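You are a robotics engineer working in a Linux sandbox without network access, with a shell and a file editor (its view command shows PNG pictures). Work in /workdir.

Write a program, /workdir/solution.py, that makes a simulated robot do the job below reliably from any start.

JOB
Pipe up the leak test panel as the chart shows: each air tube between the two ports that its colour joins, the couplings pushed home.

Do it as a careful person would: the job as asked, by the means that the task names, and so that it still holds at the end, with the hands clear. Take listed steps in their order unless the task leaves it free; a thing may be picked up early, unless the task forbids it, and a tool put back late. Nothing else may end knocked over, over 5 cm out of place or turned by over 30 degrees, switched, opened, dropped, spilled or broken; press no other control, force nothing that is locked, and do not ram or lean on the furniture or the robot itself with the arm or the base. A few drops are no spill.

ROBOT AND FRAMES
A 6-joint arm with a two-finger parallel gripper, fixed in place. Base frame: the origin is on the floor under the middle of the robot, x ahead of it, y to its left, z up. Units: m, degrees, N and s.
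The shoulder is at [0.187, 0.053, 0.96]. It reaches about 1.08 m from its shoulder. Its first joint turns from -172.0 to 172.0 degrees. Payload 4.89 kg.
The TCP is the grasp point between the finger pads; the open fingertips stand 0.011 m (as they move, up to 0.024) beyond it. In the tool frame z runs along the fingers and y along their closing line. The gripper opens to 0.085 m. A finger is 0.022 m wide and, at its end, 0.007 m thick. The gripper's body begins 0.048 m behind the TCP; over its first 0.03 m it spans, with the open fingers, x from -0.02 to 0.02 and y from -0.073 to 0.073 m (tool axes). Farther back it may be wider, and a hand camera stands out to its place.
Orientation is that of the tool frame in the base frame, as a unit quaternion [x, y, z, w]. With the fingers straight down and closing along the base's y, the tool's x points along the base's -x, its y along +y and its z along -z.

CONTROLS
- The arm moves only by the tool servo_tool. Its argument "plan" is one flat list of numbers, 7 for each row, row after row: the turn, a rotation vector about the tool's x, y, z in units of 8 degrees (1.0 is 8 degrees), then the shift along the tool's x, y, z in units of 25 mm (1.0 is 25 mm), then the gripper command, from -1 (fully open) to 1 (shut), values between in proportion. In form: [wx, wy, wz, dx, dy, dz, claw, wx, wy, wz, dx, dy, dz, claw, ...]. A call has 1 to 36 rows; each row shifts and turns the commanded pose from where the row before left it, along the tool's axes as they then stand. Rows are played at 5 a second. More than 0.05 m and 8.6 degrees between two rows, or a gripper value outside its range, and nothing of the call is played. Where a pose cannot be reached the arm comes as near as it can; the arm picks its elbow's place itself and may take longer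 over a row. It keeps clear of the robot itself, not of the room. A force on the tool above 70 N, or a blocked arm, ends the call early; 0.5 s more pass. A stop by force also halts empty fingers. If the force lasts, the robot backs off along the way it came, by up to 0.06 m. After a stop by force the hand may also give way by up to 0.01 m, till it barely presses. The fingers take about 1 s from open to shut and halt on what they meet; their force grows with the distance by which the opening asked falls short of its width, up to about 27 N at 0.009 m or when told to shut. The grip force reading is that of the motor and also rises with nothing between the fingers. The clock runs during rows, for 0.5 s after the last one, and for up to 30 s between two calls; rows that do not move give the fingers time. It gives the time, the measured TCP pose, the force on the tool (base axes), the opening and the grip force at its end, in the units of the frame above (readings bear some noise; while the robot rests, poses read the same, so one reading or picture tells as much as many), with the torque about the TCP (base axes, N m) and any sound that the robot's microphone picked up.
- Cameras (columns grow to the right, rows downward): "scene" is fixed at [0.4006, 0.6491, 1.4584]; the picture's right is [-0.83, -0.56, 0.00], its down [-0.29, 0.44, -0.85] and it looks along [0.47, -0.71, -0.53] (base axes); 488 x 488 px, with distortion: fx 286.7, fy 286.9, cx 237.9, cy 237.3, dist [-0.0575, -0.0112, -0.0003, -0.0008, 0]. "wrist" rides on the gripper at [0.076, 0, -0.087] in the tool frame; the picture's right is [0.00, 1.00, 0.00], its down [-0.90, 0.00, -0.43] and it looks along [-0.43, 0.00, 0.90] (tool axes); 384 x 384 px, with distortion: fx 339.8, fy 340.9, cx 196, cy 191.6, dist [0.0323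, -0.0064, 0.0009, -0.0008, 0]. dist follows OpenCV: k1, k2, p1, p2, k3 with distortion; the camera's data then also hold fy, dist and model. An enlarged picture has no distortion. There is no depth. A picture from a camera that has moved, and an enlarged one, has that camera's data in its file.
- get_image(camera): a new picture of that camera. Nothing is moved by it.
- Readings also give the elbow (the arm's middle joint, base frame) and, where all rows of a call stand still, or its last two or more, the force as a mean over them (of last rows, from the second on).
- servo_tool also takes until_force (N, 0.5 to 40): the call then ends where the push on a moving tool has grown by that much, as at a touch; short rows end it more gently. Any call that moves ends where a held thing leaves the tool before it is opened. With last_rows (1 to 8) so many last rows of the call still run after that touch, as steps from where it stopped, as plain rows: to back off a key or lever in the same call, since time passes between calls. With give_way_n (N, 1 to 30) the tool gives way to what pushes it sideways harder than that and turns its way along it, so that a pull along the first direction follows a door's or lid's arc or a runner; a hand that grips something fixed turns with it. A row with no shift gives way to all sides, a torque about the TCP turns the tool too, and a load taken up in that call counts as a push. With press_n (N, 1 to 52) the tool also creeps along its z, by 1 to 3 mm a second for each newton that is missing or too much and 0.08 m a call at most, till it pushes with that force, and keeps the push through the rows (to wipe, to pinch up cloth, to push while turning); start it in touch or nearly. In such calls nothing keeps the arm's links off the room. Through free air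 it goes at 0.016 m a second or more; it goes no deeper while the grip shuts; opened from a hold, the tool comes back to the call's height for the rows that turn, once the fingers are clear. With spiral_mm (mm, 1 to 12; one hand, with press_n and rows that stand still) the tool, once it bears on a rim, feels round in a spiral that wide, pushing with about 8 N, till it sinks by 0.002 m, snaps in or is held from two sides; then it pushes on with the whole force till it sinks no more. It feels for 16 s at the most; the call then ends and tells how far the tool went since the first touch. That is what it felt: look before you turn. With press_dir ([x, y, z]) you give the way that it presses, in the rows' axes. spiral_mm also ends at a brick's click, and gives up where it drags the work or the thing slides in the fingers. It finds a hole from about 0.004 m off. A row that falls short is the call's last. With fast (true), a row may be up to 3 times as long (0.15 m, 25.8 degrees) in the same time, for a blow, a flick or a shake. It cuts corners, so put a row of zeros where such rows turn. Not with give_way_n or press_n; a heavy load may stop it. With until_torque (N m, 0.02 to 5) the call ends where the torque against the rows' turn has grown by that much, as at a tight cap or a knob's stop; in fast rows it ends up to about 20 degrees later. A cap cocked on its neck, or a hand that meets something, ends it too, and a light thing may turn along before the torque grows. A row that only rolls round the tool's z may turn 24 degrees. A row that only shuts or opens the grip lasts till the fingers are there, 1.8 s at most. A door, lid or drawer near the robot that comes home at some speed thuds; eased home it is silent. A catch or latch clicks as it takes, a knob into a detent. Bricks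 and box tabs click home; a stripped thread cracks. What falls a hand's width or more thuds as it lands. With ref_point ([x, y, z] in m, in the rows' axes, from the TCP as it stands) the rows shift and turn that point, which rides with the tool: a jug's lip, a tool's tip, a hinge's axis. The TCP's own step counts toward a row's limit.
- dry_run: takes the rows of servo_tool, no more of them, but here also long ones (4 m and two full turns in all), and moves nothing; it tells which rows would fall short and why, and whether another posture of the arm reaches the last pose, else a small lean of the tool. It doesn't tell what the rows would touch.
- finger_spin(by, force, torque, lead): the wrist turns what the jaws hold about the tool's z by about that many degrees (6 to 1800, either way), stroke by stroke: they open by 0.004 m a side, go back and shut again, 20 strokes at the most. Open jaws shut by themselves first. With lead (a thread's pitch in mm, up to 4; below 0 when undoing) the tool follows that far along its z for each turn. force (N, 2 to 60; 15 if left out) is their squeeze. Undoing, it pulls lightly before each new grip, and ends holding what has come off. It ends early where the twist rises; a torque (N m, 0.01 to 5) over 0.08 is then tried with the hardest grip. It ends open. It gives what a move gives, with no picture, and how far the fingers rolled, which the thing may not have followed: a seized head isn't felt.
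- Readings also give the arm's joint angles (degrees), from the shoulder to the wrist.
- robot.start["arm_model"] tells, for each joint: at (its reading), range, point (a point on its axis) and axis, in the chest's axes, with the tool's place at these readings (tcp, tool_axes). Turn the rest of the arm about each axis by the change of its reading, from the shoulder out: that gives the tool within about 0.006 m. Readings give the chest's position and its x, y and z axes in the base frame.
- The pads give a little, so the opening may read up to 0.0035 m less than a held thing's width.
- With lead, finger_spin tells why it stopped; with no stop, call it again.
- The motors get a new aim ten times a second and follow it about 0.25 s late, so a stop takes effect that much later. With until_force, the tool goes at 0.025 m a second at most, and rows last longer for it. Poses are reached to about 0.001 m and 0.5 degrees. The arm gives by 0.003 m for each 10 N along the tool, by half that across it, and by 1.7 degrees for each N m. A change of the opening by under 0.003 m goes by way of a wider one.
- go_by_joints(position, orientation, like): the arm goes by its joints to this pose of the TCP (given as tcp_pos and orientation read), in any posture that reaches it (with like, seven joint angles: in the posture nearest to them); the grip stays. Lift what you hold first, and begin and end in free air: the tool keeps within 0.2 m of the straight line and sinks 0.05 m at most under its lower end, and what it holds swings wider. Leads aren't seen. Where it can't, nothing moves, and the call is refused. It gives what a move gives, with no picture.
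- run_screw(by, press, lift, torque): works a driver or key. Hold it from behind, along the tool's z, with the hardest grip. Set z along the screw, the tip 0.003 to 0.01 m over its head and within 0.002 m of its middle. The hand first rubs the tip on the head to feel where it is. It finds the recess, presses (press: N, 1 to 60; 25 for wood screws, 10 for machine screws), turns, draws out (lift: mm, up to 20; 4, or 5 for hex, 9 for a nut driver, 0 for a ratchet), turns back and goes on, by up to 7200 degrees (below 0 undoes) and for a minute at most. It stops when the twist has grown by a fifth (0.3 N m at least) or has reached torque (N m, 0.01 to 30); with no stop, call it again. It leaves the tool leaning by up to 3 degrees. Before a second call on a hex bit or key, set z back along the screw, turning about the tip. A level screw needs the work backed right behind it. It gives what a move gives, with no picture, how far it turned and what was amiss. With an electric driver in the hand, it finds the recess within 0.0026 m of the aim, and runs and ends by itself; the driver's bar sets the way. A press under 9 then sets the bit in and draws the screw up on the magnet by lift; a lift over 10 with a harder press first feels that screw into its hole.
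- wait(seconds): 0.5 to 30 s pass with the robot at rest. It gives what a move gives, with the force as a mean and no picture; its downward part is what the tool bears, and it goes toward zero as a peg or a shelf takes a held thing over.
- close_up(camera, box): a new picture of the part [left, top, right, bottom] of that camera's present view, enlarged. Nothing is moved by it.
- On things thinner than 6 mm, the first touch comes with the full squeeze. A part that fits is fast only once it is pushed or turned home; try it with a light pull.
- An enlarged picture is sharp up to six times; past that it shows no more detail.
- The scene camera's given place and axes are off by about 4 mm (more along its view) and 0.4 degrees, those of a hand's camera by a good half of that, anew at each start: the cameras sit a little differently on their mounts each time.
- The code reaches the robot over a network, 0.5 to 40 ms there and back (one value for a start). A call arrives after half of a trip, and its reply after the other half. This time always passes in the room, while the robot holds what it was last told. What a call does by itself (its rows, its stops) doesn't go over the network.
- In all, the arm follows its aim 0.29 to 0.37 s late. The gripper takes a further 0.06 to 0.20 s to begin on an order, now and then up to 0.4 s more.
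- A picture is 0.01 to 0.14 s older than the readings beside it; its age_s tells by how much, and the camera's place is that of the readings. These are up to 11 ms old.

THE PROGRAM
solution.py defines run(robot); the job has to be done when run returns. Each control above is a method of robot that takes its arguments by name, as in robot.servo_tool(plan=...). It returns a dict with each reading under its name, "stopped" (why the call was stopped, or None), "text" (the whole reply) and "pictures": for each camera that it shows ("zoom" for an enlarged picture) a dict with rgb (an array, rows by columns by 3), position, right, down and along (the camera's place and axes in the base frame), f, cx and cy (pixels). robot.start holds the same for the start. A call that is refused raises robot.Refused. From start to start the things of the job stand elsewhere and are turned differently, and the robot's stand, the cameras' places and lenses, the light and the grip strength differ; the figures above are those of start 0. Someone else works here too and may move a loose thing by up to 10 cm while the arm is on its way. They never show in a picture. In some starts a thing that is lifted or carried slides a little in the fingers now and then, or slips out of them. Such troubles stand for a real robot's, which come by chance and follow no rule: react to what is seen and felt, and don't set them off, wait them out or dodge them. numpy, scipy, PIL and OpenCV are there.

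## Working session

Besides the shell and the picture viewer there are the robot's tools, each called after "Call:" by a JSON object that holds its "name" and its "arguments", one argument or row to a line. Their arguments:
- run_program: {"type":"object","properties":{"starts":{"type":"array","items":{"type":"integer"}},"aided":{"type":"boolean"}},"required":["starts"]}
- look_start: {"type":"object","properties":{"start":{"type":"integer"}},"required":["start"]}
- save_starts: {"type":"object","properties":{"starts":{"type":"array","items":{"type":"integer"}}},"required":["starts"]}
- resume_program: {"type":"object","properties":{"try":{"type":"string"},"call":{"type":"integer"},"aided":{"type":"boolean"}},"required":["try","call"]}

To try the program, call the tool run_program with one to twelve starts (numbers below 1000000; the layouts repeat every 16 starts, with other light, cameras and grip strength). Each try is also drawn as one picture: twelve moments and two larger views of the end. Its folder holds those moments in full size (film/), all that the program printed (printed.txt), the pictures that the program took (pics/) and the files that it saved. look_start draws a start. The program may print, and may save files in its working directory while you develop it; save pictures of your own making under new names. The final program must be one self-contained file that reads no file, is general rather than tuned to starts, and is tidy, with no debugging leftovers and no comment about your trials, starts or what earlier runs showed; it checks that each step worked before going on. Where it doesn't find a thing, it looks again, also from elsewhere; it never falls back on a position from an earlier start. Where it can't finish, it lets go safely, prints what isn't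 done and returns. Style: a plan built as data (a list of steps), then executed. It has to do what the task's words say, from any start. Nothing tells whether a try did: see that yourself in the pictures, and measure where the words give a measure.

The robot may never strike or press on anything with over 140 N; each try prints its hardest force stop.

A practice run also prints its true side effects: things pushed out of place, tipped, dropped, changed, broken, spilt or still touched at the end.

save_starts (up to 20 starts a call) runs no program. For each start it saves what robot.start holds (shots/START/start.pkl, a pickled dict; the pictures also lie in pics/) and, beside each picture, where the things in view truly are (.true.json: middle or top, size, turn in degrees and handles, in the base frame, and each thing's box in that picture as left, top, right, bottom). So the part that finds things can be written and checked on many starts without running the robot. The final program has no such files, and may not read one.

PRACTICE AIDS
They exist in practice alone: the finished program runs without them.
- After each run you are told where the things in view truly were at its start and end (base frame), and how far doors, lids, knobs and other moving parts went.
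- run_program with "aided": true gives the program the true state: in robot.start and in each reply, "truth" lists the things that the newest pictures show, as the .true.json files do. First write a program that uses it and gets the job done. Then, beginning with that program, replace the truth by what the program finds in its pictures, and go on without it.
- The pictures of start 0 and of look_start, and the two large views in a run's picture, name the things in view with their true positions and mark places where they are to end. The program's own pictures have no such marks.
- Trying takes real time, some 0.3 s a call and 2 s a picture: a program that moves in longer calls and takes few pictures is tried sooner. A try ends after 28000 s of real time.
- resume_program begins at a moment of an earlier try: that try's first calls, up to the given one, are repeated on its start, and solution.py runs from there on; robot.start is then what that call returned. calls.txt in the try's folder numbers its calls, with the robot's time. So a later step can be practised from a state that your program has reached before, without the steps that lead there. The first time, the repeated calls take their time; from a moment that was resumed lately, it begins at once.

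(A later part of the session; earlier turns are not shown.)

```bash
cd /workdir; cat src/00_head.py src/10_view.py src/20_arm.py
```

```text
"""Pipe up the leak test panel: read the chart, then plug each air tube into its two ports.

Once the panel is found, all places are in the panel frame: the origin lies on the table under the
middle of the row of ports, x points into the panel, y to the left and z up.
"""
import heapq
from collections import Counter
from dataclasses import dataclass
from functools import cache, cached_property
from itertools import combinations, islice, permutations, product

import cv2
import numpy as np
from scipy.ndimage import map_coordinates
from scipy.optimize import least_squares
from scipy.spatial import cKDTree
from scipy.spatial.transform import Rotation

COLOURS = ("red", "orange", "yellow", "green", "blue", "purple", "black")
HUES = (1, 24, 47, 128, 218, 274)
BLUE, BLACK = COLOURS.index("blue"), COLOURS.index("black")
PLAIN, HIDDEN = -1, -2

# The parts (m).
RING_DIAMETER = 0.016
PORT_HEIGHT = 0.046
PLATE_LIP = 0.012
BODY_RADIUS = 0.007
BODY_LENGTH = 0.032
TAPER_LENGTH = 0.006
TAIL_RADIUS = 0.004
SPIGOT_LENGTH = 0.013
NOSE = BODY_LENGTH / 2 + SPIGOT_LENGTH
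TUBE_SPAN = 0.28

# The hand (m).
MAX_GAP = 0.085
FINGER_REACH = 0.0235
FINGER_WIDTH = 0.022
FINGER_THICKNESS = 0.007
CAMERA_PLACE = np.array([0.076, 0.0, -0.087 - FINGER_REACH])
CAMERA_LEAN = 25.5

X, Y, Z = np.eye(3)


class Trouble(Exception):
    """Something that keeps the job from going on."""


def unit(v):
    return v / np.linalg.norm(v, axis=-1, keepdims=True)


def turn(axis, degrees):
    return Rotation.from_rotvec(np.radians(degrees) * axis).as_matrix()


def hand_axes(yaw, pitch):
    """Tool axes with the fingers pointing down, swung forward by pitch, facing along yaw."""
    return turn(Z, yaw) @ turn(Y, 180 - pitch)


def heading(v):
    return np.degrees(np.arctan2(v[1], v[0]))


def wrap(degrees):
    return (degrees + 180) % 360 - 180


# ---------------------------------------------------------------- pictures

class View:
    """A white-balanced picture with its camera and the hand's pose (tip, axes, gap) at that time."""

    def __init__(self, picture, place, axes, hand, gains=None):
        rgb = np.asarray(picture["rgb"], np.float32)
        self.gains = self.white_balance(rgb) if gains is None else gains
        self.rgb = rgb * self.gains
        self.place, self.axes, self.hand = place, axes, hand
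        self.f = np.array([picture["f"], picture.get("fy", picture["f"])], float)
        self.centre = np.array([picture["cx"], picture["cy"]], float) - 0.5
        self.dist = np.array(picture.get("dist", np.zeros(5)), float)

    @staticmethod
    def white_balance(rgb):
        pixels = rgb[::3, ::3].reshape(-1, 3)
        top, low = pixels.max(1), pixels.min(1)
        grey = pixels[(top > 70) & (top < 245) & (top - low < 0.25 * top)]
        if len(grey) < 100:
            return np.ones(3, np.float32)
        return 1 / np.median(grey / grey.mean(1, keepdims=True), axis=0)

    def project(self, points):
        q = (np.asarray(points) - self.place) @ self.axes
        xy = q[..., :2] / np.maximum(q[..., 2:], 1e-3)
        if self.dist.any():
            k1, k2, p1, p2 = self.dist[:4]
            xy = np.clip(xy, -1.2, 1.2)
            r2 = (xy ** 2).sum(-1, keepdims=True)
            xy = xy * (1 + k1 * r2 + k2 * r2 ** 2 + 2 * (xy @ [p2, p1])[..., None]) + r2 * [p2, p1]
        return xy * self.f + self.centre

    def normalise(self, pixels):
        matrix = np.array([[self.f[0], 0, self.centre[0]], [0, self.f[1], self.centre[1]], [0, 0, 1]])
        return cv2.undistortPoints(np.reshape(pixels, (-1, 1, 2)).astype(float), matrix, self.dist)[:, 0]

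    def rays(self, pixels):
        xy = self.normalise(pixels)
        return np.column_stack([xy, np.ones(len(xy))]) @ self.axes.T

    def cover(self, points):
        """Mask of the pixels that the hull of these points covers."""
        mask = np.zeros(self.rgb.shape[:2], np.uint8)
        pixels = np.clip(self.project(points), -20000, 20000).astype(np.int32)
        return cv2.fillConvexPoly(mask, cv2.convexHull(pixels), 1).astype(bool)

    @cached_property
    def colours(self):
        """Colour labels, with the highlights on black filled in and the shadows of the others left out."""
        rgb = cv2.GaussianBlur(self.rgb, (0, 0), 0.6)
        labels = colour_labels(rgb, dark=0)
        shade = rgb.max(2) / np.percentile(rgb.max(2), 80)
        scale = self.f[0] * max(-self.axes[2, 2], 0.3) / self.place[2]
        beside = cv2.dilate(cv2.morphologyEx((labels >= 0).astype(np.uint8), cv2.MORPH_OPEN, disc(0.008 * scale)),
                            disc(0.016 * scale))
        filled = cv2.morphologyEx(shade, cv2.MORPH_OPEN, disc(0.009 * scale))
        labels[(labels == PLAIN) & (shade < 0.62) & (filled < np.where(beside, 0.26, 0.40))] = BLACK
        return labels

    @cached_property
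    def labels(self):
        """The colours, with the hand and the look-alike parts of the panel marked as hidden."""
        labels = self.colours.copy()
        rows, columns = np.nonzero(labels != PLAIN)
        if len(rows):
            rays = self.rays(np.column_stack([columns, rows]))
            reach = self.place[0] - rays[:, 0] * self.place[2] / np.minimum(rays[:, 2], -1e-3)
            panel = (reach > -PLATE_LIP - 0.003) & np.isin(labels[rows, columns], (BLUE, BLACK))
            labels[rows[panel], columns[panel]] = HIDDEN
        tip, axes, gap = self.hand
        shorter = 0.0125 * (gap / MAX_GAP) ** 2.5
        for side in (-1, 1):
            for x, y, z in ((0.0125, (-0.0015, 0.009), (0.0015, -0.04)), (0.0125, (0, 0.018), (-0.003, -0.04)),
                            (0.02, (-0.003, 0.04), (-0.036, -0.06))):
                corners = [(a, side * (gap / 2 + b), c - shorter) for a in (-x, x) for b in y for c in z]
                labels[self.cover(tip + corners @ axes.T)] = HIDDEN
        return labels

    def label_at(self, points):
        pixels = np.round(self.project(points)).astype(int)
        inside = np.clip(pixels, 0, np.array(self.labels.shape[::-1]) - 1)
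        return np.where((pixels == inside).all(-1), self.labels[inside[..., 1], inside[..., 0]], HIDDEN)

    def likeness(self, colour):
        """A picture that is bright where this one shows the colour."""
        if colour == BLACK:
            return -20 * np.sqrt(self.rgb.max(2))
        angles = np.radians(HUES[colour] - np.array([0, 120, 240]))
        return self.rgb @ np.cos(angles).astype(np.float32)


def disc(diameter):
    return cv2.getStructuringElement(cv2.MORPH_ELLIPSE, (int(min(diameter, 50)) | 1,) * 2)


def colour_labels(rgb, dark):
    """For each pixel the index of its tube colour, or PLAIN."""
    hue, saturation, value = np.moveaxis(cv2.cvtColor(rgb, cv2.COLOR_RGB2HSV), -1, 0)
    light = np.percentile(value, 80)
    labels = np.where(value < dark * light, BLACK, PLAIN)
    vivid = (saturation > 0.33) & (saturation * value > 0.12 * light)
    return np.where(vivid, np.argmin(np.abs(wrap(hue[..., None] - HUES)), -1), labels).astype(np.int8)


# ---------------------------------------------------------------- the arm

class Arm:
    """Moves the point between the fingertips, and takes pictures, in the working frame."""

    def __init__(self, robot):
        self.robot = robot
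        self.origin, self.frame = np.zeros(3), np.eye(3)
        self.mount = np.zeros(6)
        self.gains = None
        self.gap = MAX_GAP
        self.at_rest = True
        self.read(robot.start)
        self.aim = (self.tip, self.axes)

    def read(self, reply):
        self.reply = reply
        self.axes = self.frame.T @ Rotation.from_quat(reply["orientation"]).as_matrix()
        self.tip = (np.array(reply["tcp_pos"]) - self.origin) @ self.frame + FINGER_REACH * self.axes[:, 2]
        self.force = np.array(reply["force"]) @ self.frame
        return reply

    def set_frame(self, origin, axes):
        """Go on in a new frame, given in the present one."""
        self.aim = ((self.aim[0] - origin) @ axes, axes.T @ self.aim[1])
        self.origin, self.frame = self.origin + self.frame @ origin, self.frame @ axes
        self.read(self.reply)

    def rows(self, poses, step, swing=7.5):
        """Servo rows from the present aim through the poses, each with the aim that it leaves."""
        claw = float(np.clip(1 - 2 * self.gap / MAX_GAP, -1, 1))
        tip, axes = self.aim
        rows = []
        for goal, goal_axes in poses:
            shift = goal - tip
            spin = Rotation.from_matrix(axes.T @ goal_axes).as_rotvec()
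            count = int(np.ceil(max(1, np.linalg.norm(shift) / step, np.degrees(np.linalg.norm(spin)) / swing)))
            for _ in range(count):
                new_axes = axes @ Rotation.from_rotvec(spin / count).as_matrix()
                tcp_shift = shift / count - FINGER_REACH * (new_axes[:, 2] - axes[:, 2])
                row = [*(np.degrees(spin) / count / 8), *(tcp_shift @ axes / 0.025), claw]
                tip, axes = tip + shift / count, new_axes
                rows.append(([float(v) for v in row], (tip, axes)))
        return rows

    def follow(self, poses, step=0.035, gap=None, **options):
        """Go through the poses; tell whether the way was run to its end."""
        if gap is not None:
            self.gap = gap
        self.at_rest = False
        rows = self.rows(poses, step)
        for first in range(0, len(rows), 36):
            part = rows[first:first + 36]
            self.read(self.robot.servo_tool(plan=[v for row, _ in part for v in row], **options))
            self.aim = part[-1][1]
            if self.reply["stopped"] or "out of reach" in self.reply["text"]:
                self.aim = (self.tip, self.axes)
                return False
        return True

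    def move(self, tip, axes=None, **options):
        return self.follow([(np.asarray(tip, float), self.aim[1] if axes is None else axes)], **options)

    def place(self, tip, axes=None, **options):
        """Move in free air, then take out what the servo left over."""
        if not self.move(tip, axes, **options):
            return False
        axes = self.aim[1]
        for _ in range(3):
            if np.linalg.norm(self.tip - tip) < 0.0007:
                break
            self.aim = (tip + 0.6 * (self.tip - tip), self.axes)
            if not self.move(tip, axes):
                return False
        return True

    def grip(self, gap):
        self.follow([self.aim], gap=gap)
        return self.reply["finger_gap"]

    def can_reach(self, poses):
        rows = self.rows(poses, step=0.15, swing=30)
        try:
            return "every row is in reach" in self.robot.dry_run(plan=[v for row, _ in rows for v in row])["text"]
        except self.robot.Refused:
            return False

    def face(self, target, distance, yaw, pitch):
        """Bring the target into the middle of the hand camera's view."""
        axes = hand_axes(yaw, pitch)
        sight = hand_axes(yaw, pitch + CAMERA_LEAN)[:, 2]
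        return self.move(target - distance * sight - axes @ CAMERA_PLACE, axes)

    def settle(self):
        if not self.at_rest:
            self.read(self.robot.wait(seconds=0.8))
            self.at_rest = True
            if np.linalg.norm(self.tip - self.aim[0]) > 0.009 or np.abs(self.axes - self.aim[1]).max() > 0.025:
                log("  !resync", (self.tip - self.aim[0]) * 1000, np.abs(self.axes - self.aim[1]).max())  # DEV
                self.aim = (self.tip, self.axes)

    def look(self, box=None):
        self.settle()
        if box is None:
            picture = self.robot.get_image(camera="wrist")["pictures"]["wrist"]
        else:
            picture = self.robot.close_up(camera="wrist", box=[int(v) for v in box])["pictures"]["zoom"]
        axes = self.frame.T @ np.column_stack([picture["right"], picture["down"], picture["along"]])
        place = (np.array(picture["position"]) - self.origin) @ self.frame + axes @ self.mount[:3]
        axes = axes @ Rotation.from_rotvec(self.mount[3:]).as_matrix()
        return View(picture, place, axes, (self.tip, self.axes, self.reply["finger_gap"]), self.gains)
```

```bash
cd /workdir; cat src/30_panel.py src/40_chart.py src/50_coupling.py
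```

```text
# ---------------------------------------------------------------- the panel

@dataclass
class Ring:
    """A port's brass ring in one view: its middle and its diameter as tangents of the view angle."""
    view: View
    xy: np.ndarray
    size: float

    @property
    def ray(self):
        return self.view.axes @ [*self.xy, 1]

    @property
    def rough_place(self):
        return self.view.place + self.ray * RING_DIAMETER / self.size


def find_rings(view):
    """Whole brass rings with a dark hole in the middle."""
    scale = 3
    rgb = cv2.resize(cv2.GaussianBlur(view.rgb, (0, 0), 0.6), None, fx=scale, fy=scale,
                     interpolation=cv2.INTER_CUBIC)
    brass = (rgb[..., 0] + rgb[..., 1]) / 2 - rgb[..., 2]
    found = []
    for level in (15, 22, 30, 40, 52, 66):
        contours, tree = cv2.findContours((brass > level).astype(np.uint8), cv2.RETR_CCOMP, cv2.CHAIN_APPROX_NONE)
        for hole, (_, _, _, parent) in zip(contours, tree[0] if contours else []):
            if parent < 0 or len(hole) < 16:
                continue
            outline = contours[parent]
            (u, v), widths, _ = cv2.fitEllipse(outline)
            area, width = cv2.contourArea(outline), max(widths)
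            if not (abs(area / (np.pi / 4 * widths[0] * widths[1] + 1e-9) - 1) < 0.012
                    and area > 0.955 * cv2.contourArea(cv2.convexHull(outline))
                    and min(widths) > 0.4 * width and 0.12 < cv2.contourArea(hole) / area < 0.6
                    and np.hypot(*(hole[:, 0].mean(0) - (u, v))) < 0.06 * width):
                continue
            band = np.round((u, v) + 0.78 * (outline[:, 0] - (u, v))).astype(int)
            r, g, b = np.median(rgb[band[:, 1], band[:, 0]], axis=0)
            if 0.4 * (r - b) < g - b < 0.9 * (r - b) and rgb[int(v), int(u), 0] < 0.7 * r:
                found.append((abs(level / ((r + g) / 2 - b) - 0.5), np.array([u, v]), width, outline))
    rings, taken = [], []
    for _, middle, width, outline in sorted(found, key=lambda item: item[0]):
        if all(np.hypot(*(middle - other)) > width for other in taken):
            taken.append(middle)
            points = view.normalise((outline[:, 0] + 0.5) / scale - 0.5)
            xy, widths, _ = cv2.fitEllipse((1000 * points).astype(np.float32))
            height = np.ptp(points[:, 1]) * 1000
            rings.append(Ring(view, np.array(xy) / 1000, widths[0] * widths[1] / height / 1000))
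    return rings


class PortRow:
    """The level row of ports, fitted together with the hand camera's mounting error."""

    def __init__(self, rings):
        height = np.median([ring.rough_place[2] for ring in rings])
        places = np.array([r.view.place + r.ray * (height - r.view.place[2]) / r.ray[2] for r in rings])
        self.point = places.mean(0)
        inward = np.cross(np.linalg.svd(places - self.point)[2][0], Z)
        self.yaw = heading(inward * np.sign(inward @ rings[0].ray))
        self.stations = np.zeros(0)
        self.mount = np.zeros(6)
        self.sightings = []

    def at(self, station):
        return self.point + station * turn(Z, self.yaw)[:, 1]

    def add(self, rings, tolerance):
        """Match the rings that lie on the row with known ports, or take them as new ones."""
        along = turn(Z, self.yaw)[:, 1]
        for ring in rings:
            (depth, station), *_ = np.linalg.lstsq(np.column_stack([ring.ray, -along]),
                                                   self.point - ring.view.place, rcond=None)
            miss = np.linalg.norm(ring.view.place + depth * ring.ray - self.at(station))
            if miss > tolerance or abs(depth * ring.size / RING_DIAMETER - 1) > 0.25:
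                continue
            if not np.any(np.abs(self.stations - station) < RING_DIAMETER):
                self.stations = np.append(self.stations, station)
            self.sightings.append((int(np.argmin(np.abs(self.stations - station))), ring))
        if self.sightings:
            self.fit()

    def fit(self):
        index = np.array([i for i, _ in self.sightings])
        rings = [ring for _, ring in self.sightings]
        places, axes = np.array([r.view.place for r in rings]), np.array([r.view.axes for r in rings])
        xy, sizes = np.array([r.xy for r in rings]), np.array([r.size for r in rings])
        point, inward = self.point, turn(Z, self.yaw)[:, 0]

        def errors(v):
            self.mount, self.point, self.yaw, self.stations = v[:6], point + v[6] * inward + v[7] * Z, v[8], v[9:]
            q = np.einsum("ni,nij->nj", self.at(self.stations[index, None]) - places, axes) - v[:3]
            q = q @ Rotation.from_rotvec(v[3:6]).as_matrix()
            return np.concatenate([(q[:, :2] / q[:, 2:] - xy).ravel() / 0.0007, v[:3] / 0.0025, v[3:6] / 0.005,
                                   (q[:, 2] * sizes / RING_DIAMETER - 1) / 0.1])

        start = np.concatenate([self.mount, [0, 0, self.yaw], self.stations])
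        best = least_squares(errors, start, loss="soft_l1", x_scale="jac")
        self.error = np.median(np.abs(errors(best.x)[:xy.size]))


def spot_panel(arm):
    """Look round for a few ports in a row, and return a rough fit of it."""
    for pitch, radius in ((28, 0.45), (40, 0.52), (15, 0.45)):
        for yaw in (0, 30, -30, -60, 60, 90, 0, -90):
            arm.move(turn(Z, yaw) @ [radius, 0, 1.06], hand_axes(yaw, pitch))
            rings = find_rings(arm.look((86, 86, 298, 298)))
            if len(rings) < 3:
                continue
            rough = PortRow(rings)
            arm.face(rough.point, 0.36, rough.yaw, 28)
            rings = find_rings(arm.look((52, 52, 332, 332)))
            if len(rings) >= 3:
                row = PortRow(rings)
                row.add(rings, 0.01)
                if len(row.stations) >= 3:
                    return row
    raise Trouble("the panel was not found")


def survey_panel(arm):
    """Measure all ports, switch the arm to the panel frame and return their y, left to right."""
    row = spot_panel(arm)
    for side in (1, -1):
        for _ in range(8):
            end = side * np.max(side * row.stations)
            arm.face(row.at(end), 0.30, row.yaw, 28)
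            row.add(find_rings(arm.look()), 0.012)
            if np.max(side * row.stations) < side * end + RING_DIAMETER:
                break
    slants = ((30, 30), (-35, 12), (0, 38), (35, 12), (-35, 32), (35, 32), (0, 8), (-30, 28))
    for distance in (0.25, 0.29):
        ends = row.stations.min() + 0.03, row.stations.max() - 0.03
        for station, (yaw, pitch) in zip(np.linspace(*ends, len(slants)), slants):
            arm.face(row.at(station), distance, row.yaw - yaw, pitch)
            row.add(find_rings(arm.look((52, 52, 332, 332))), 0.008)
        seen = np.bincount([i for i, _ in row.sightings]) >= 2
        if seen.sum() == 2 * len(COLOURS):
            stations = np.sort(row.stations[seen])[::-1]
            middle = (stations[0] + stations[-1]) / 2
            arm.mount = row.mount
            arm.set_frame(row.at(middle) - PORT_HEIGHT * Z, turn(Z, row.yaw))
            log("row", round(row.error, 2), len(row.sightings), arm.origin, round(row.yaw, 2), row.mount * 1000)  # DEV
            return stations - middle
    raise Trouble(f"{seen.sum()} ports were found, not {2 * len(COLOURS)}")


# ---------------------------------------------------------------- the chart

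def chart_colours(views, ports):
    """The colour of each port, from the rows of the picture that cut all lines just below the ports.

    The views are enlargements taken from one pose. None if too few rows agree.
    """
    focal = views[0].f[0]
    spans = np.array([[-view.centre / view.f, (view.rgb.shape[1::-1] - view.centre) / view.f] for view in views])
    (left, top), (right, bottom) = spans[:, 0].min(0), spans[:, 1].max(0)
    x, y = np.meshgrid(np.arange(left, right, 1 / focal), np.arange(top, bottom, 1 / focal))
    votes = Counter()
    for slope in (0, -0.04, 0.04, -0.08, 0.08):
        rgb = np.zeros((*x.shape, 3), np.float32)
        for view in views:
            pixels = (np.dstack([x, y + slope * x]) * view.f + view.centre).astype(np.float32)
            inside = ((pixels >= 1) & (pixels <= np.array(view.rgb.shape[1::-1]) - 2)).all(-1)
            rgb[inside] = cv2.remap(view.rgb, pixels, None, cv2.INTER_LINEAR)[inside]
        rgb = cv2.blur(rgb, (1, 3))
        labels = colour_labels(rgb, dark=0.6)
        white = rgb.min(2)
        paper = cv2.morphologyEx(white, cv2.MORPH_CLOSE, np.ones((1, int(0.025 * focal) | 1)))
        ink = (white < 0.6 * paper) & (paper > 0.6 * np.percentile(white, 95))
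        for row in range(len(ink)):
            runs = np.flatnonzero(np.diff(np.concatenate([[0], ink[row], [0]]))).reshape(-1, 2)
            lines = np.array([a + np.argmin(white[row, a:b]) for a, b in runs if b - a > 1], int)[::-1]
            for first in range(len(lines) - len(ports) + 1):
                columns = lines[first:first + len(ports)]
                reading = tuple(int(label) for label in labels[row, columns])
                if sorted(reading) == sorted(2 * list(range(len(COLOURS)))) \
                        and np.corrcoef(columns, ports)[0, 1] > 0.995:
                    votes[reading] += 1
        if votes and max(votes.values()) >= max(6, 0.7 * sum(votes.values())):
            return votes.most_common(1)[0][0]
    return None


def read_chart(arm, ports):
    """For each colour the y of its two ports, the left one first."""
    for tip, pitch in (((-0.30, 0, 0.33), 58), ((-0.38, 0, 0.36), 58), ((-0.38, 0.1, 0.33), 66),
                       ((-0.38, -0.1, 0.33), 66)):
        arm.move(tip, hand_axes(0, pitch))
        reading = chart_colours([arm.look((0, 80, 200, 280)), arm.look((184, 80, 384, 280))], ports)
        if reading:
            return {colour: [y for y, c in zip(ports, reading) if c == colour] for colour in range(len(COLOURS))}
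    raise Trouble("the chart could not be read")


# ---------------------------------------------------------------- finding couplings

@dataclass(eq=False)
class Coupling:
    """A coupling by the middle of its coloured body and the way that its spigot points."""
    colour: int
    middle: np.ndarray
    axis: np.ndarray
    score: float = 0.0

    def at(self, offset):
        return self.middle + offset * self.axis

    @property
    def yaw(self):
        return heading(self.axis)

    @property
    def tilt(self):
        return np.degrees(np.arcsin(self.axis[2]))

    @property
    def axes(self):
        return turn(Z, self.yaw) @ turn(Y, -self.tilt)


def body_rims():
    """Points on the three rims whose hull is a coupling's coloured body."""
    angles = np.linspace(0, 2 * np.pi, 48, endpoint=False)
    half = BODY_LENGTH / 2
    rims = ((-half, TAIL_RADIUS), (TAPER_LENGTH - half, BODY_RADIUS), (half, BODY_RADIUS))
    return np.array([(s, r * np.cos(a), r * np.sin(a)) for s, r in rims for a in angles])


BODY_RIMS = body_rims()

# Probes for a coupling: places along and across its axis (mm), whether they show its colour, weight.
PROBES = (
    ([(s, t) for s in (-9, -3, 3, 9) for t in (-4.5, 0, 4.5)], True, 3.0),
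    ([(14, -5), (14, 0), (14, 5)], True, 1.0),
    ([(-14, 0), (-19, 0), (-23, 0)], True, 1.0),
    ([(s, t) for s in (-8, 2, 12) for t in (-10, 10)], False, 1.0),
    ([(-18, -7), (-18, 7), (-22, -6), (-22, 6)], False, 0.7),
    ([(20, -4), (20, 0), (20, 4), (24, 0), (29, 0), (33, 0)], False, 1.3),
)


def shape_scores(views, colour, middles, axes):
    """How well couplings at these poses would match the colour's outline in the views (0 to 1)."""
    spots = np.concatenate([spots for spots, _, _ in PROBES]) / 1000
    wanted = np.concatenate([[shows] * len(spots) for spots, shows, _ in PROBES])
    weights = np.concatenate([[weight / len(spots)] * len(spots) for spots, _, weight in PROBES])
    good, total = np.zeros(len(middles)), np.zeros(len(middles))
    for view in views:
        across = np.cross(axes, unit(middles - view.place))
        sine = np.maximum(np.linalg.norm(across, axis=1, keepdims=True), 0.3)
        along = spots[:, 0] + (spots[:, 0] > BODY_LENGTH / 2) * BODY_RADIUS * np.sqrt(np.abs(1 / sine ** 2 - 1))
        labels = view.label_at(middles[:, None] + along[..., None] * axes[:, None]
                               + spots[:, 1:] * (across / sine)[:, None])
        seen = labels != HIDDEN
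        match = np.where(wanted & (labels >= 0) & (labels != colour), 0.6, (labels == colour) == wanted)
        good += (match * seen) @ weights
        total += seen @ weights
    return (good + 1.0) / (total + 2.0)


def outline_edges(view, likeness, coupling, span):
    """Points of the body on its outline, their normals in the picture and the edge found next to each."""
    axes = coupling.axes
    pixels = view.project(coupling.middle + BODY_RIMS @ axes.T)
    hull = cv2.convexHull(pixels.astype(np.float32), returnPoints=False)[:, 0]
    hull = np.append(hull, hull[0])
    arc = np.concatenate([[0], np.cumsum(np.linalg.norm(np.diff(pixels[hull], axis=0), axis=1))])
    stops = np.linspace(0, arc[-1], 72, endpoint=False)
    points = np.column_stack([np.interp(stops, arc, column) for column in BODY_RIMS[hull].T])
    pixels = view.project(coupling.middle + points @ axes.T)
    normals = unit((np.roll(pixels, -1, 0) - np.roll(pixels, 1, 0))[:, ::-1] * (1, -1))
    normals *= np.sign(((pixels - pixels.mean(0)) * normals).sum(1, keepdims=True))
    scale = view.f[0] / ((coupling.middle - view.place) @ view.axes[:, 2])
    offsets = np.arange(-1, 1.001, 1 / 16) * max(span * scale, 1.6)
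    slope = 0
    for shift in (-0.8, 0.8):
        line = pixels[:, None] + (offsets + shift)[:, None] * normals[:, None]
        slope = slope - np.sign(shift) * map_coordinates(likeness, (line[..., 1], line[..., 0]), order=1,
                                                          mode="nearest")
    peak = np.argmax(slope * (1 - 0.3 * (offsets / offsets[-1]) ** 2), axis=1)
    strength = slope[np.arange(len(peak)), peak]
    crest = np.maximum(slope - 0.7 * strength[:, None], 0) * (np.abs(offsets - offsets[peak, None]) < 2) + 1e-9
    edges = pixels + (crest @ offsets / crest.sum(1))[:, None] * normals
    across = unit(np.cross(coupling.axis, coupling.middle - view.place)) @ axes
    on_tube = (points[:, 0] < 0) & (np.abs(points @ across) < 0.003)
    usable = (strength > 6) & (peak > 0) & (peak < len(offsets) - 1) & ~on_tube
    return points, normals / scale, edges, usable


def fit_coupling(views, guess, shifts=(0.004, 0.004, 0.004), turns=(15, 15), spans=(0.003, 0.002, 0.0012), held=False):
    """Fit the body's outline to the edges in the views; the score is the share of it that agrees.

    The unknowns are the shifts along, across and up, the turns sideways and up (the arguments tell
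    how large they may be), and a margin by which blur shrinks the outline.
    """
    pictures = [cv2.GaussianBlur(view.likeness(guess.colour), (0, 0), 0.8) for view in views]
    limits = np.array([*shifts, *turns, 0.00005 if held else 0.0005])
    change, base = np.zeros(6), guess.axes

    def posed(v):
        v = v * limits
        return Coupling(guess.colour, guess.middle + base @ v[:3], unit(base @ [1, *np.radians(v[3:5])]))

    def misses(v):
        coupling = posed(v)
        axes = coupling.axes
        return np.concatenate([((view.project(coupling.middle + points @ axes.T) - edges) * normals).sum(1)
                               for view, points, normals, edges in matches]) + v[5] * limits[5]

    for span in spans:
        coupling, matches, tried = posed(change), [], 0
        for view, picture in zip(views, pictures):
            points, normals, edges, usable = outline_edges(view, picture, coupling, span)
            labels = view.label_at(coupling.middle + points @ coupling.axes.T)
            free = np.isin(labels, (PLAIN, BLACK, guess.colour)) | held
            tried += free.sum()
            matches.append((view, points[usable & free], normals[usable & free], edges[usable & free]))
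        change = least_squares(lambda v: np.concatenate([np.arcsinh(misses(v) / 0.0003) / 2, v]), change,
                               max_nfev=12).x
    result = posed(change)
    result.score = np.sum(np.abs(misses(change)) < 0.0008) / max(tried, 36)
    return result


def views_of(views, point):
    return [view for view in views if view.label_at(point) != HIDDEN]


def thick_spots(view, colour):
    """Rays to the places where the colour is too wide for a tube."""
    mask = cv2.morphologyEx((view.labels == colour).astype(np.uint8), cv2.MORPH_CLOSE, np.ones((3, 3)))
    crossed = cv2.morphologyEx(mask, cv2.MORPH_CLOSE, np.ones((9, 9))) & (view.labels >= 0)
    width = cv2.distanceTransform(mask | crossed, cv2.DIST_L2, 5)
    rows, columns = np.nonzero((width >= cv2.dilate(width, np.ones((5, 5))) - 0.6) & (width > 3))
    if not len(rows):
        return np.zeros((0, 3))
    rays = view.rays(np.column_stack([columns, rows]))
    radii = width[rows, columns] / view.f[0] * (BODY_RADIUS - view.place[2]) / rays[:, 2]
    return rays[(radii > 0.0047) & (radii < 0.018)]


def find_couplings(views, colour):
    """All couplings of a colour that at least two views show, the surest first."""
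    heights = np.array([0.007, 0.011, 0.016, 0.022, 0.029, 0.037, 0.046, 0.056])[:, None, None]
    spots = []
    for view in views:
        rays = thick_spots(view, colour)
        spots.append((view.place + rays * (heights - view.place[2]) / rays[:, 2:]).reshape(-1, 3))
    grid = np.array([0.002, 0.002, 0.001])
    spots = np.unique(np.round(np.concatenate(spots) / grid), axis=0) * grid
    spots = spots[spots[:, 0] < -BODY_RADIUS]
    labels = np.array([view.label_at(spots) for view in views])
    spots = spots[((labels >= 0).sum(0) >= 2) & ((labels == PLAIN).sum(0) < (labels == colour).sum(0) / 1.9)]
    directions = np.array([turn(Z, yaw) @ turn(Y, tilt) @ X for tilt in (0, -25, 25, -50, 50)
                           for yaw in range(0, 360, 12 if abs(tilt) < 40 else 24)])
    found = []
    while len(spots):
        near = np.linalg.norm(spots[:, :2] - spots[0, :2], axis=1) < 0.04
        group, spots = spots[near], spots[~near]
        group = group[::1 + len(group) // 200]
        middles, axes = np.repeat(group, len(directions), 0), np.tile(directions, (len(group), 1))
        above = middles[:, 2] > 0.005 + 0.012 * np.abs(axes[:, 2])
        middles, axes = middles[above], axes[above]
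        seen_by = [view for view in views if (view.label_at(group) != HIDDEN).any()]
        scores = shape_scores(seen_by, colour, middles, axes)
        while scores.max() > 0.72:
            best = np.argmax(scores)
            found.append(Coupling(colour, middles[best], axes[best], scores[best]))
            scores[np.linalg.norm(middles[:, :2] - middles[best, :2], axis=1) < 0.012] = 0
    couplings = []
    for guess in sorted(found, key=lambda c: -c.score)[:6]:
        if any(overlap(guess, other) for other in couplings):
            continue
        seen_by = views_of(views, guess.middle)
        fitted = fit_coupling(seen_by, guess)
        shape = shape_scores(seen_by, colour, fitted.middle[None], fitted.axis[None])[0]
        fitted.parts = (guess.score, shape, fitted.score, len(seen_by))  # DEV
        if shape > 0.76 and fitted.score > 0.45 and not any(overlap(fitted, other) for other in couplings):
            fitted.score = shape + 0.3 * fitted.score
            couplings.append(fitted)
    return sorted(couplings, key=lambda c: -c.score)


def overlap(one, other):
    along, side, up = (one.middle - other.middle) @ other.axes
    return abs(along) < 0.025 and abs(side) < 0.009 and abs(up) < 0.02


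def tube_cloud(views, middle, radius=0.045, top=0.07, cell=0.002):
    """The points round a place that show one tube colour in all views, and their colours."""
    steps = np.arange(-radius, radius, cell)
    points = np.stack(np.meshgrid(middle[0] + steps, middle[1] + steps, np.arange(cell, top, cell)), -1)
    points = points[points[..., 0] < -0.004]
    labels = np.zeros((0, len(points)), int)
    for view in views:
        labels = np.vstack([labels, view.label_at(points)])
        keep = labels[-1] != PLAIN
        points, labels = points[keep], labels[:, keep]
    votes = np.array([(labels == colour).sum(0) for colour in range(len(COLOURS))])
    keep = votes.max(0) >= np.maximum(2, 0.6 * votes.sum(0))
    return points[keep], votes.argmax(0)[keep]
```

```bash
cd /workdir; cat src/60_grasp.py src/65_plan.py
```

```text
# ---------------------------------------------------------------- choosing a grasp

CARRY_HEIGHT = 0.075
MAX_HAND_YAW = 130


def finger_section(depth):
    """Half width and thickness of a finger at this distance behind its tip."""
    return (np.where(depth < 0.035, FINGER_WIDTH / 2, 0.02),
            np.interp(depth, (0, 0.003, 0.006, 0.02, 0.04, 0.07), (FINGER_THICKNESS, 0.008, 0.013, 0.018, 0.03, 0.05)))


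@cache
def hand_shell(gap):
    """Points on the outside of the fingers, the gripper, the camera and the wrist, from the tip in tool axes."""
    points = []
    for depth in np.arange(0, 0.1, 0.005):
        half, thickness = finger_section(depth)
        points += [(x * half, side * (gap / 2 + y * thickness), -depth)
                   for x in (-1, -0.5, 0, 0.5, 1) for y in (0, 0.33, 0.67, 1) for side in (-1, 1)]
    for radius, depth in ((0.042, 0.105), (0.042, 0.15), (0.05, 0.2), (0.06, 0.26), (0.06, 0.32)):
        points += [(radius * np.cos(a), radius * np.sin(a), -depth) for a in np.radians(np.arange(0, 360, 30))]
    points += [(-0.06, y, -depth) for y in (-0.02, 0.02) for depth in (0.125, 0.15)]
    points += [CAMERA_PLACE + (x, y, z) for x in (-0.015, 0.025) for y in (-0.016, 0.016) for z in (-0.03, 0.008)]
    return np.array(points)


@dataclass
class Fixture:
    """All that is rigid: the table, the panel with its chart, and the couplings seated at these ports."""
    half_width: float
    seated: list

    def holds_any(self, points):
        x, y, z = points.T
        height = np.select([x > 0.055, x > -0.002, x > -PLATE_LIP - 0.001], [0.6, 0.16, 0.009], 0)
        if np.any(z < np.where(np.abs(y) < self.half_width, height, 0) - 0.0001):
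            return True
        _, y, z = points[x > -BODY_LENGTH - 0.004].T
        return any(np.any(np.hypot(y - port, z - PORT_HEIGHT) < 0.011) for port in self.seated)


@dataclass(eq=False)
class Grasp:
    """The fingers come down along way_in to the landing, open to the gap, slide to the tip and shut."""
    axes: np.ndarray
    way_in: np.ndarray
    landing: np.ndarray
    landing_gap: float
    tip: np.ndarray
    gap: float
    cost: float
    plugs: bool = False

    def above(self, distance):
        return self.landing - distance * self.way_in

    @property
    def hover(self):
        return self.above(max(0.03, CARRY_HEIGHT - self.landing[2]) / -self.way_in[2])

    @property
    def slides(self):
        return np.linalg.norm(self.tip - self.landing) > 0.001

    def descent(self):
        return [self.above(distance) for distance in np.arange(0.07, -0.001, -0.005)]

    def slide(self):
        return np.linspace(self.landing, self.tip, 8 if self.slides else 0)

    def swept(self):
        stops = [(tip, self.landing_gap) for tip in self.descent()[::2]] + [(tip, self.gap) for tip in self.slide()]
        return np.concatenate([tip + hand_shell(gap) @ self.axes.T for tip, gap in stops])

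    def meets(self, cloud, tips, gap):
        """Which points come to lie in the fingers, in their ends, and between them at the last stop."""
        x, y, z = np.moveaxis((cloud - np.reshape(tips, (-1, 1, 3))) @ self.axes, -1, 0)
        half, thickness = finger_section(-z)
        level = (z < 0.0005) & (np.abs(x) < half + 0.001)
        inside = level & (np.abs(y) > gap / 2 - 0.001) & (np.abs(y) < gap / 2 + thickness)
        in_ends = inside & (np.abs(y) < gap / 2 + FINGER_THICKNESS) & (z > -0.025)
        between = level & (np.abs(y) < gap / 2) & (z > -0.04)
        return inside.any(0), in_ends.any(0), between[-1]

    def clash(self, cloud):
        """About how many millimetres of other tubes the fingers would land on or pinch; brushing counts less."""
        brushed, trodden, pinched = self.meets(cloud, self.descent(), self.landing_gap)
        weights = np.select([trodden | pinched, brushed], [1.0, 0.15], 0)
        if self.slides:
            brushed, _, pinched = self.meets(cloud, self.slide(), self.gap)
            weights = np.maximum(weights, np.select([pinched, brushed], [0.12, 0.04], 0))
        order = np.argsort(-weights)[:np.count_nonzero(weights)]
        _, firsts = np.unique(np.round(cloud[order, :2] / 0.002) @ (1, 1j), return_index=True)
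        return 0.8 * weights[order][firsts].sum()

    def resembles(self, other):
        return np.linalg.norm(self.landing - other.landing) < 0.011 and np.linalg.norm(self.tip - other.tip) < 0.02


def strangers(coupling, cloud, colours):
    """The cloud without the coupling itself and the start of its own tube."""
    along, side, up = ((cloud - coupling.middle) @ coupling.axes).T
    own = (colours == coupling.colour) & (along > -0.075) & (along < NOSE) \
        & (np.abs(side) < np.interp(along, (-0.035, -0.025), (0.008, 0.011)))
    inside = (np.abs(along) < 0.016) & (np.hypot(side, up) < BODY_RADIUS + 0.0005)
    under = (np.abs(along) < 0.02) & (np.abs(side) < BODY_RADIUS) & (up < 0)
    return cloud[~(own | inside | under)]


def above_table(tip, axes, gap):
    drop = FINGER_WIDTH / 2 * abs(axes[2, 0]) + (gap / 2 + FINGER_THICKNESS) * abs(axes[2, 1])
    return np.array([tip[0], tip[1], max(tip[2], drop + 0.0006)])


# The choices for a grasp on a coupling, each with its price.
PITCHES = {20: 0, 30: 2, 0: 1, 45: 3, -15: 3}
GAPS = {0.026: 0, 0.020: 0.7}
OFFSETS = {0: 0, -0.004: 1.5, -0.009: 4, 0.008: 1, 0.015: 3}
SLIDES = {0: 0, -0.012: 2, -0.022: 2.5, -0.034: 3, -0.048: 4, 0.012: 2.5, 0.022: 3, 0.032: 3.5, 0.045: 4, 0.06: 5}
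REGRASP_PRICE = 7


def coupling_grasps(coupling):
    """All grasps on a coupling; those that don't suit the ports serve to lay it down somewhere better."""
    grasps = []
    for reverse, pitch in product((False, True), PITCHES):
        yaw = wrap(coupling.yaw + 180 * reverse)
        lean = pitch + (-coupling.tilt if reverse else coupling.tilt)
        if abs(yaw) > MAX_HAND_YAW:
            continue
        axes = hand_axes(yaw, np.clip(lean, -20, 50))
        for gap, offset, slide in product(GAPS, OFFSETS, SLIDES):
            tip, landing = (above_table(coupling.at(s) - 0.004 * coupling.axes[:, 2], axes, gap)
                            for s in (offset, offset + slide))
            landing_gap = 0.003 if offset + slide > NOSE + 0.015 else gap
            plugs = not reverse and 20 <= pitch <= 30 and offset <= 0 and -20 <= lean <= 50
            cost = PITCHES[pitch] + GAPS[gap] + OFFSETS[offset] + SLIDES[slide] + REGRASP_PRICE * (not plugs) + reverse
            grasps += [Grasp(axes, way_in, landing, landing_gap, tip, gap, cost, plugs) for way_in in (-Z, axes[:, 2])]
    return grasps


def tube_grasps(own, goal):
    """Grasps on the plain stretches of the tube that these points show, the cheaper the nearer to the goal."""
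    grasps = []
    for point in own[np.unique(np.round(own / (0.005, 0.005, 0.02)), axis=0, return_index=True)[1]]:
        near = own[np.linalg.norm(own - point, axis=1) < 0.013]
        if len(near) < 20:
            continue
        middle = near.mean(0)
        spread, ways = np.linalg.eigh(np.cov(near[:, :2].T))
        if spread[0] > 0.0022 ** 2 or spread[1] < 0.005 ** 2:
            continue
        yaw = (heading(ways[:, 1]) + 90) % 180 - 90
        _, side, up = ((own - middle) @ turn(Z, yaw)).T
        rest = own[(np.abs(side) > 0.006) | (np.abs(up) > 0.012)]
        for pitch in (0, 25) if middle[2] > 0.012 else (0,):
            axes = hand_axes(yaw, pitch)
            tip = above_table(middle - 0.01 * Z, axes, 0.018)
            grasp = Grasp(axes, -Z, tip, 0.018, tip, 0.018, 0.05 * pitch + 200 * np.linalg.norm((middle - goal)[:2]))
            grasp.cost += grasp.clash(rest)
            grasps.append(grasp)
    return grasps


def rank_grasps(grasps, cloud, fixture, failed=()):
    """Yield the grasps that keep clear of the fixture, the least obstructed first."""
    queue = [(grasp.cost, False, i) for i, grasp in enumerate(grasps)]
    heapq.heapify(queue)
    while queue:
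        _, judged, i = heapq.heappop(queue)
        grasp = grasps[i]
        if judged:
            yield grasp
        elif not fixture.holds_any(grasp.swept()):
            grasp.cost += grasp.clash(cloud) + 10 * sum(grasp.resembles(other) for other in failed)
            heapq.heappush(queue, (grasp.cost, True, i))


def draw_back(coupling, grasp, cloud):
    """How far a gripped coupling has to go backward to have nothing over its nose."""
    along, side, up = ((cloud - coupling.middle) @ coupling.axes).T
    over = (np.abs(side) < 0.005) & (up > 0.003) & (along > (grasp.landing - coupling.middle) @ coupling.axis)
    return max(0, NOSE + 0.005 - along[over].min(initial=1), coupling.at(NOSE)[0] + 0.012)


# ---------------------------------------------------------------- the plan

@dataclass(eq=False)
class Step:
    """Plug one end of the tube of this colour into the port at this y."""
    colour: int
    port: float
    other_port: float
    done: bool = False

    @property
    def goal(self):
        return Coupling(self.colour, np.array([-BODY_LENGTH / 2, self.port, PORT_HEIGHT]), X)

    @property
    def centre(self):
        return (self.port + self.other_port) / 2

    def depth_in_loop(self, point):
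        """How far a point lies inside the loop that the plugged tube will make, seen from above."""
        half = abs(self.port - self.centre)
        length = 0.185 - 0.25 * half
        side = [(0.2, half), (-0.4 * length, half), (-0.9 * length, 0.02), (-length, 0.005)]
        outline = np.float32(side + [(x, -y) for x, y in side[::-1]])
        return cv2.pointPolygonTest(outline, (float(point[0]), float(point[1] - self.centre)), True)


def build_plan(chart):
    return [Step(colour, port, other) for colour, pair in chart.items() for port, other in (pair, pair[::-1])]


def tube_order(steps, loose, first_cost):
    """The order of the colours in which plugged loops bury the fewest loose couplings."""
    tubes = {step.colour: step for step in steps}
    harm = Counter()
    for step, coupling in product(tubes.values(), loose):
        depth = step.depth_in_loop(coupling.middle)
        covered = np.interp(abs(depth), (0.012, 0.04), (1, 0))
        encircled = np.interp(depth, (-0.04, -0.012), (0, 1))
        apart = abs(step.centre - tubes[coupling.colour].centre)
        harm[step.colour, coupling.colour] += 8 * covered + 50 * apart * encircled
    return min(permutations(tubes), key=lambda order: first_cost[order[0]] + sum(map(harm.__getitem__, combinations(order, 2))))


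def first_end_cost(step, coupling, partner):
    """The price of starting a tube this way: for crossing its legs, winding them up and dragging the other end."""
    side = np.sign(coupling.at(-0.03)[1] - partner.at(-0.03)[1])
    crosses = side * (step.port - step.other_port) < 0
    winds = side * (step.port - partner.middle[1]) < 0.02
    drag = max(0, np.linalg.norm(step.goal.middle - partner.middle) - TUBE_SPAN)
    return 12 * crosses + 14 * winds + 300 * drag
```

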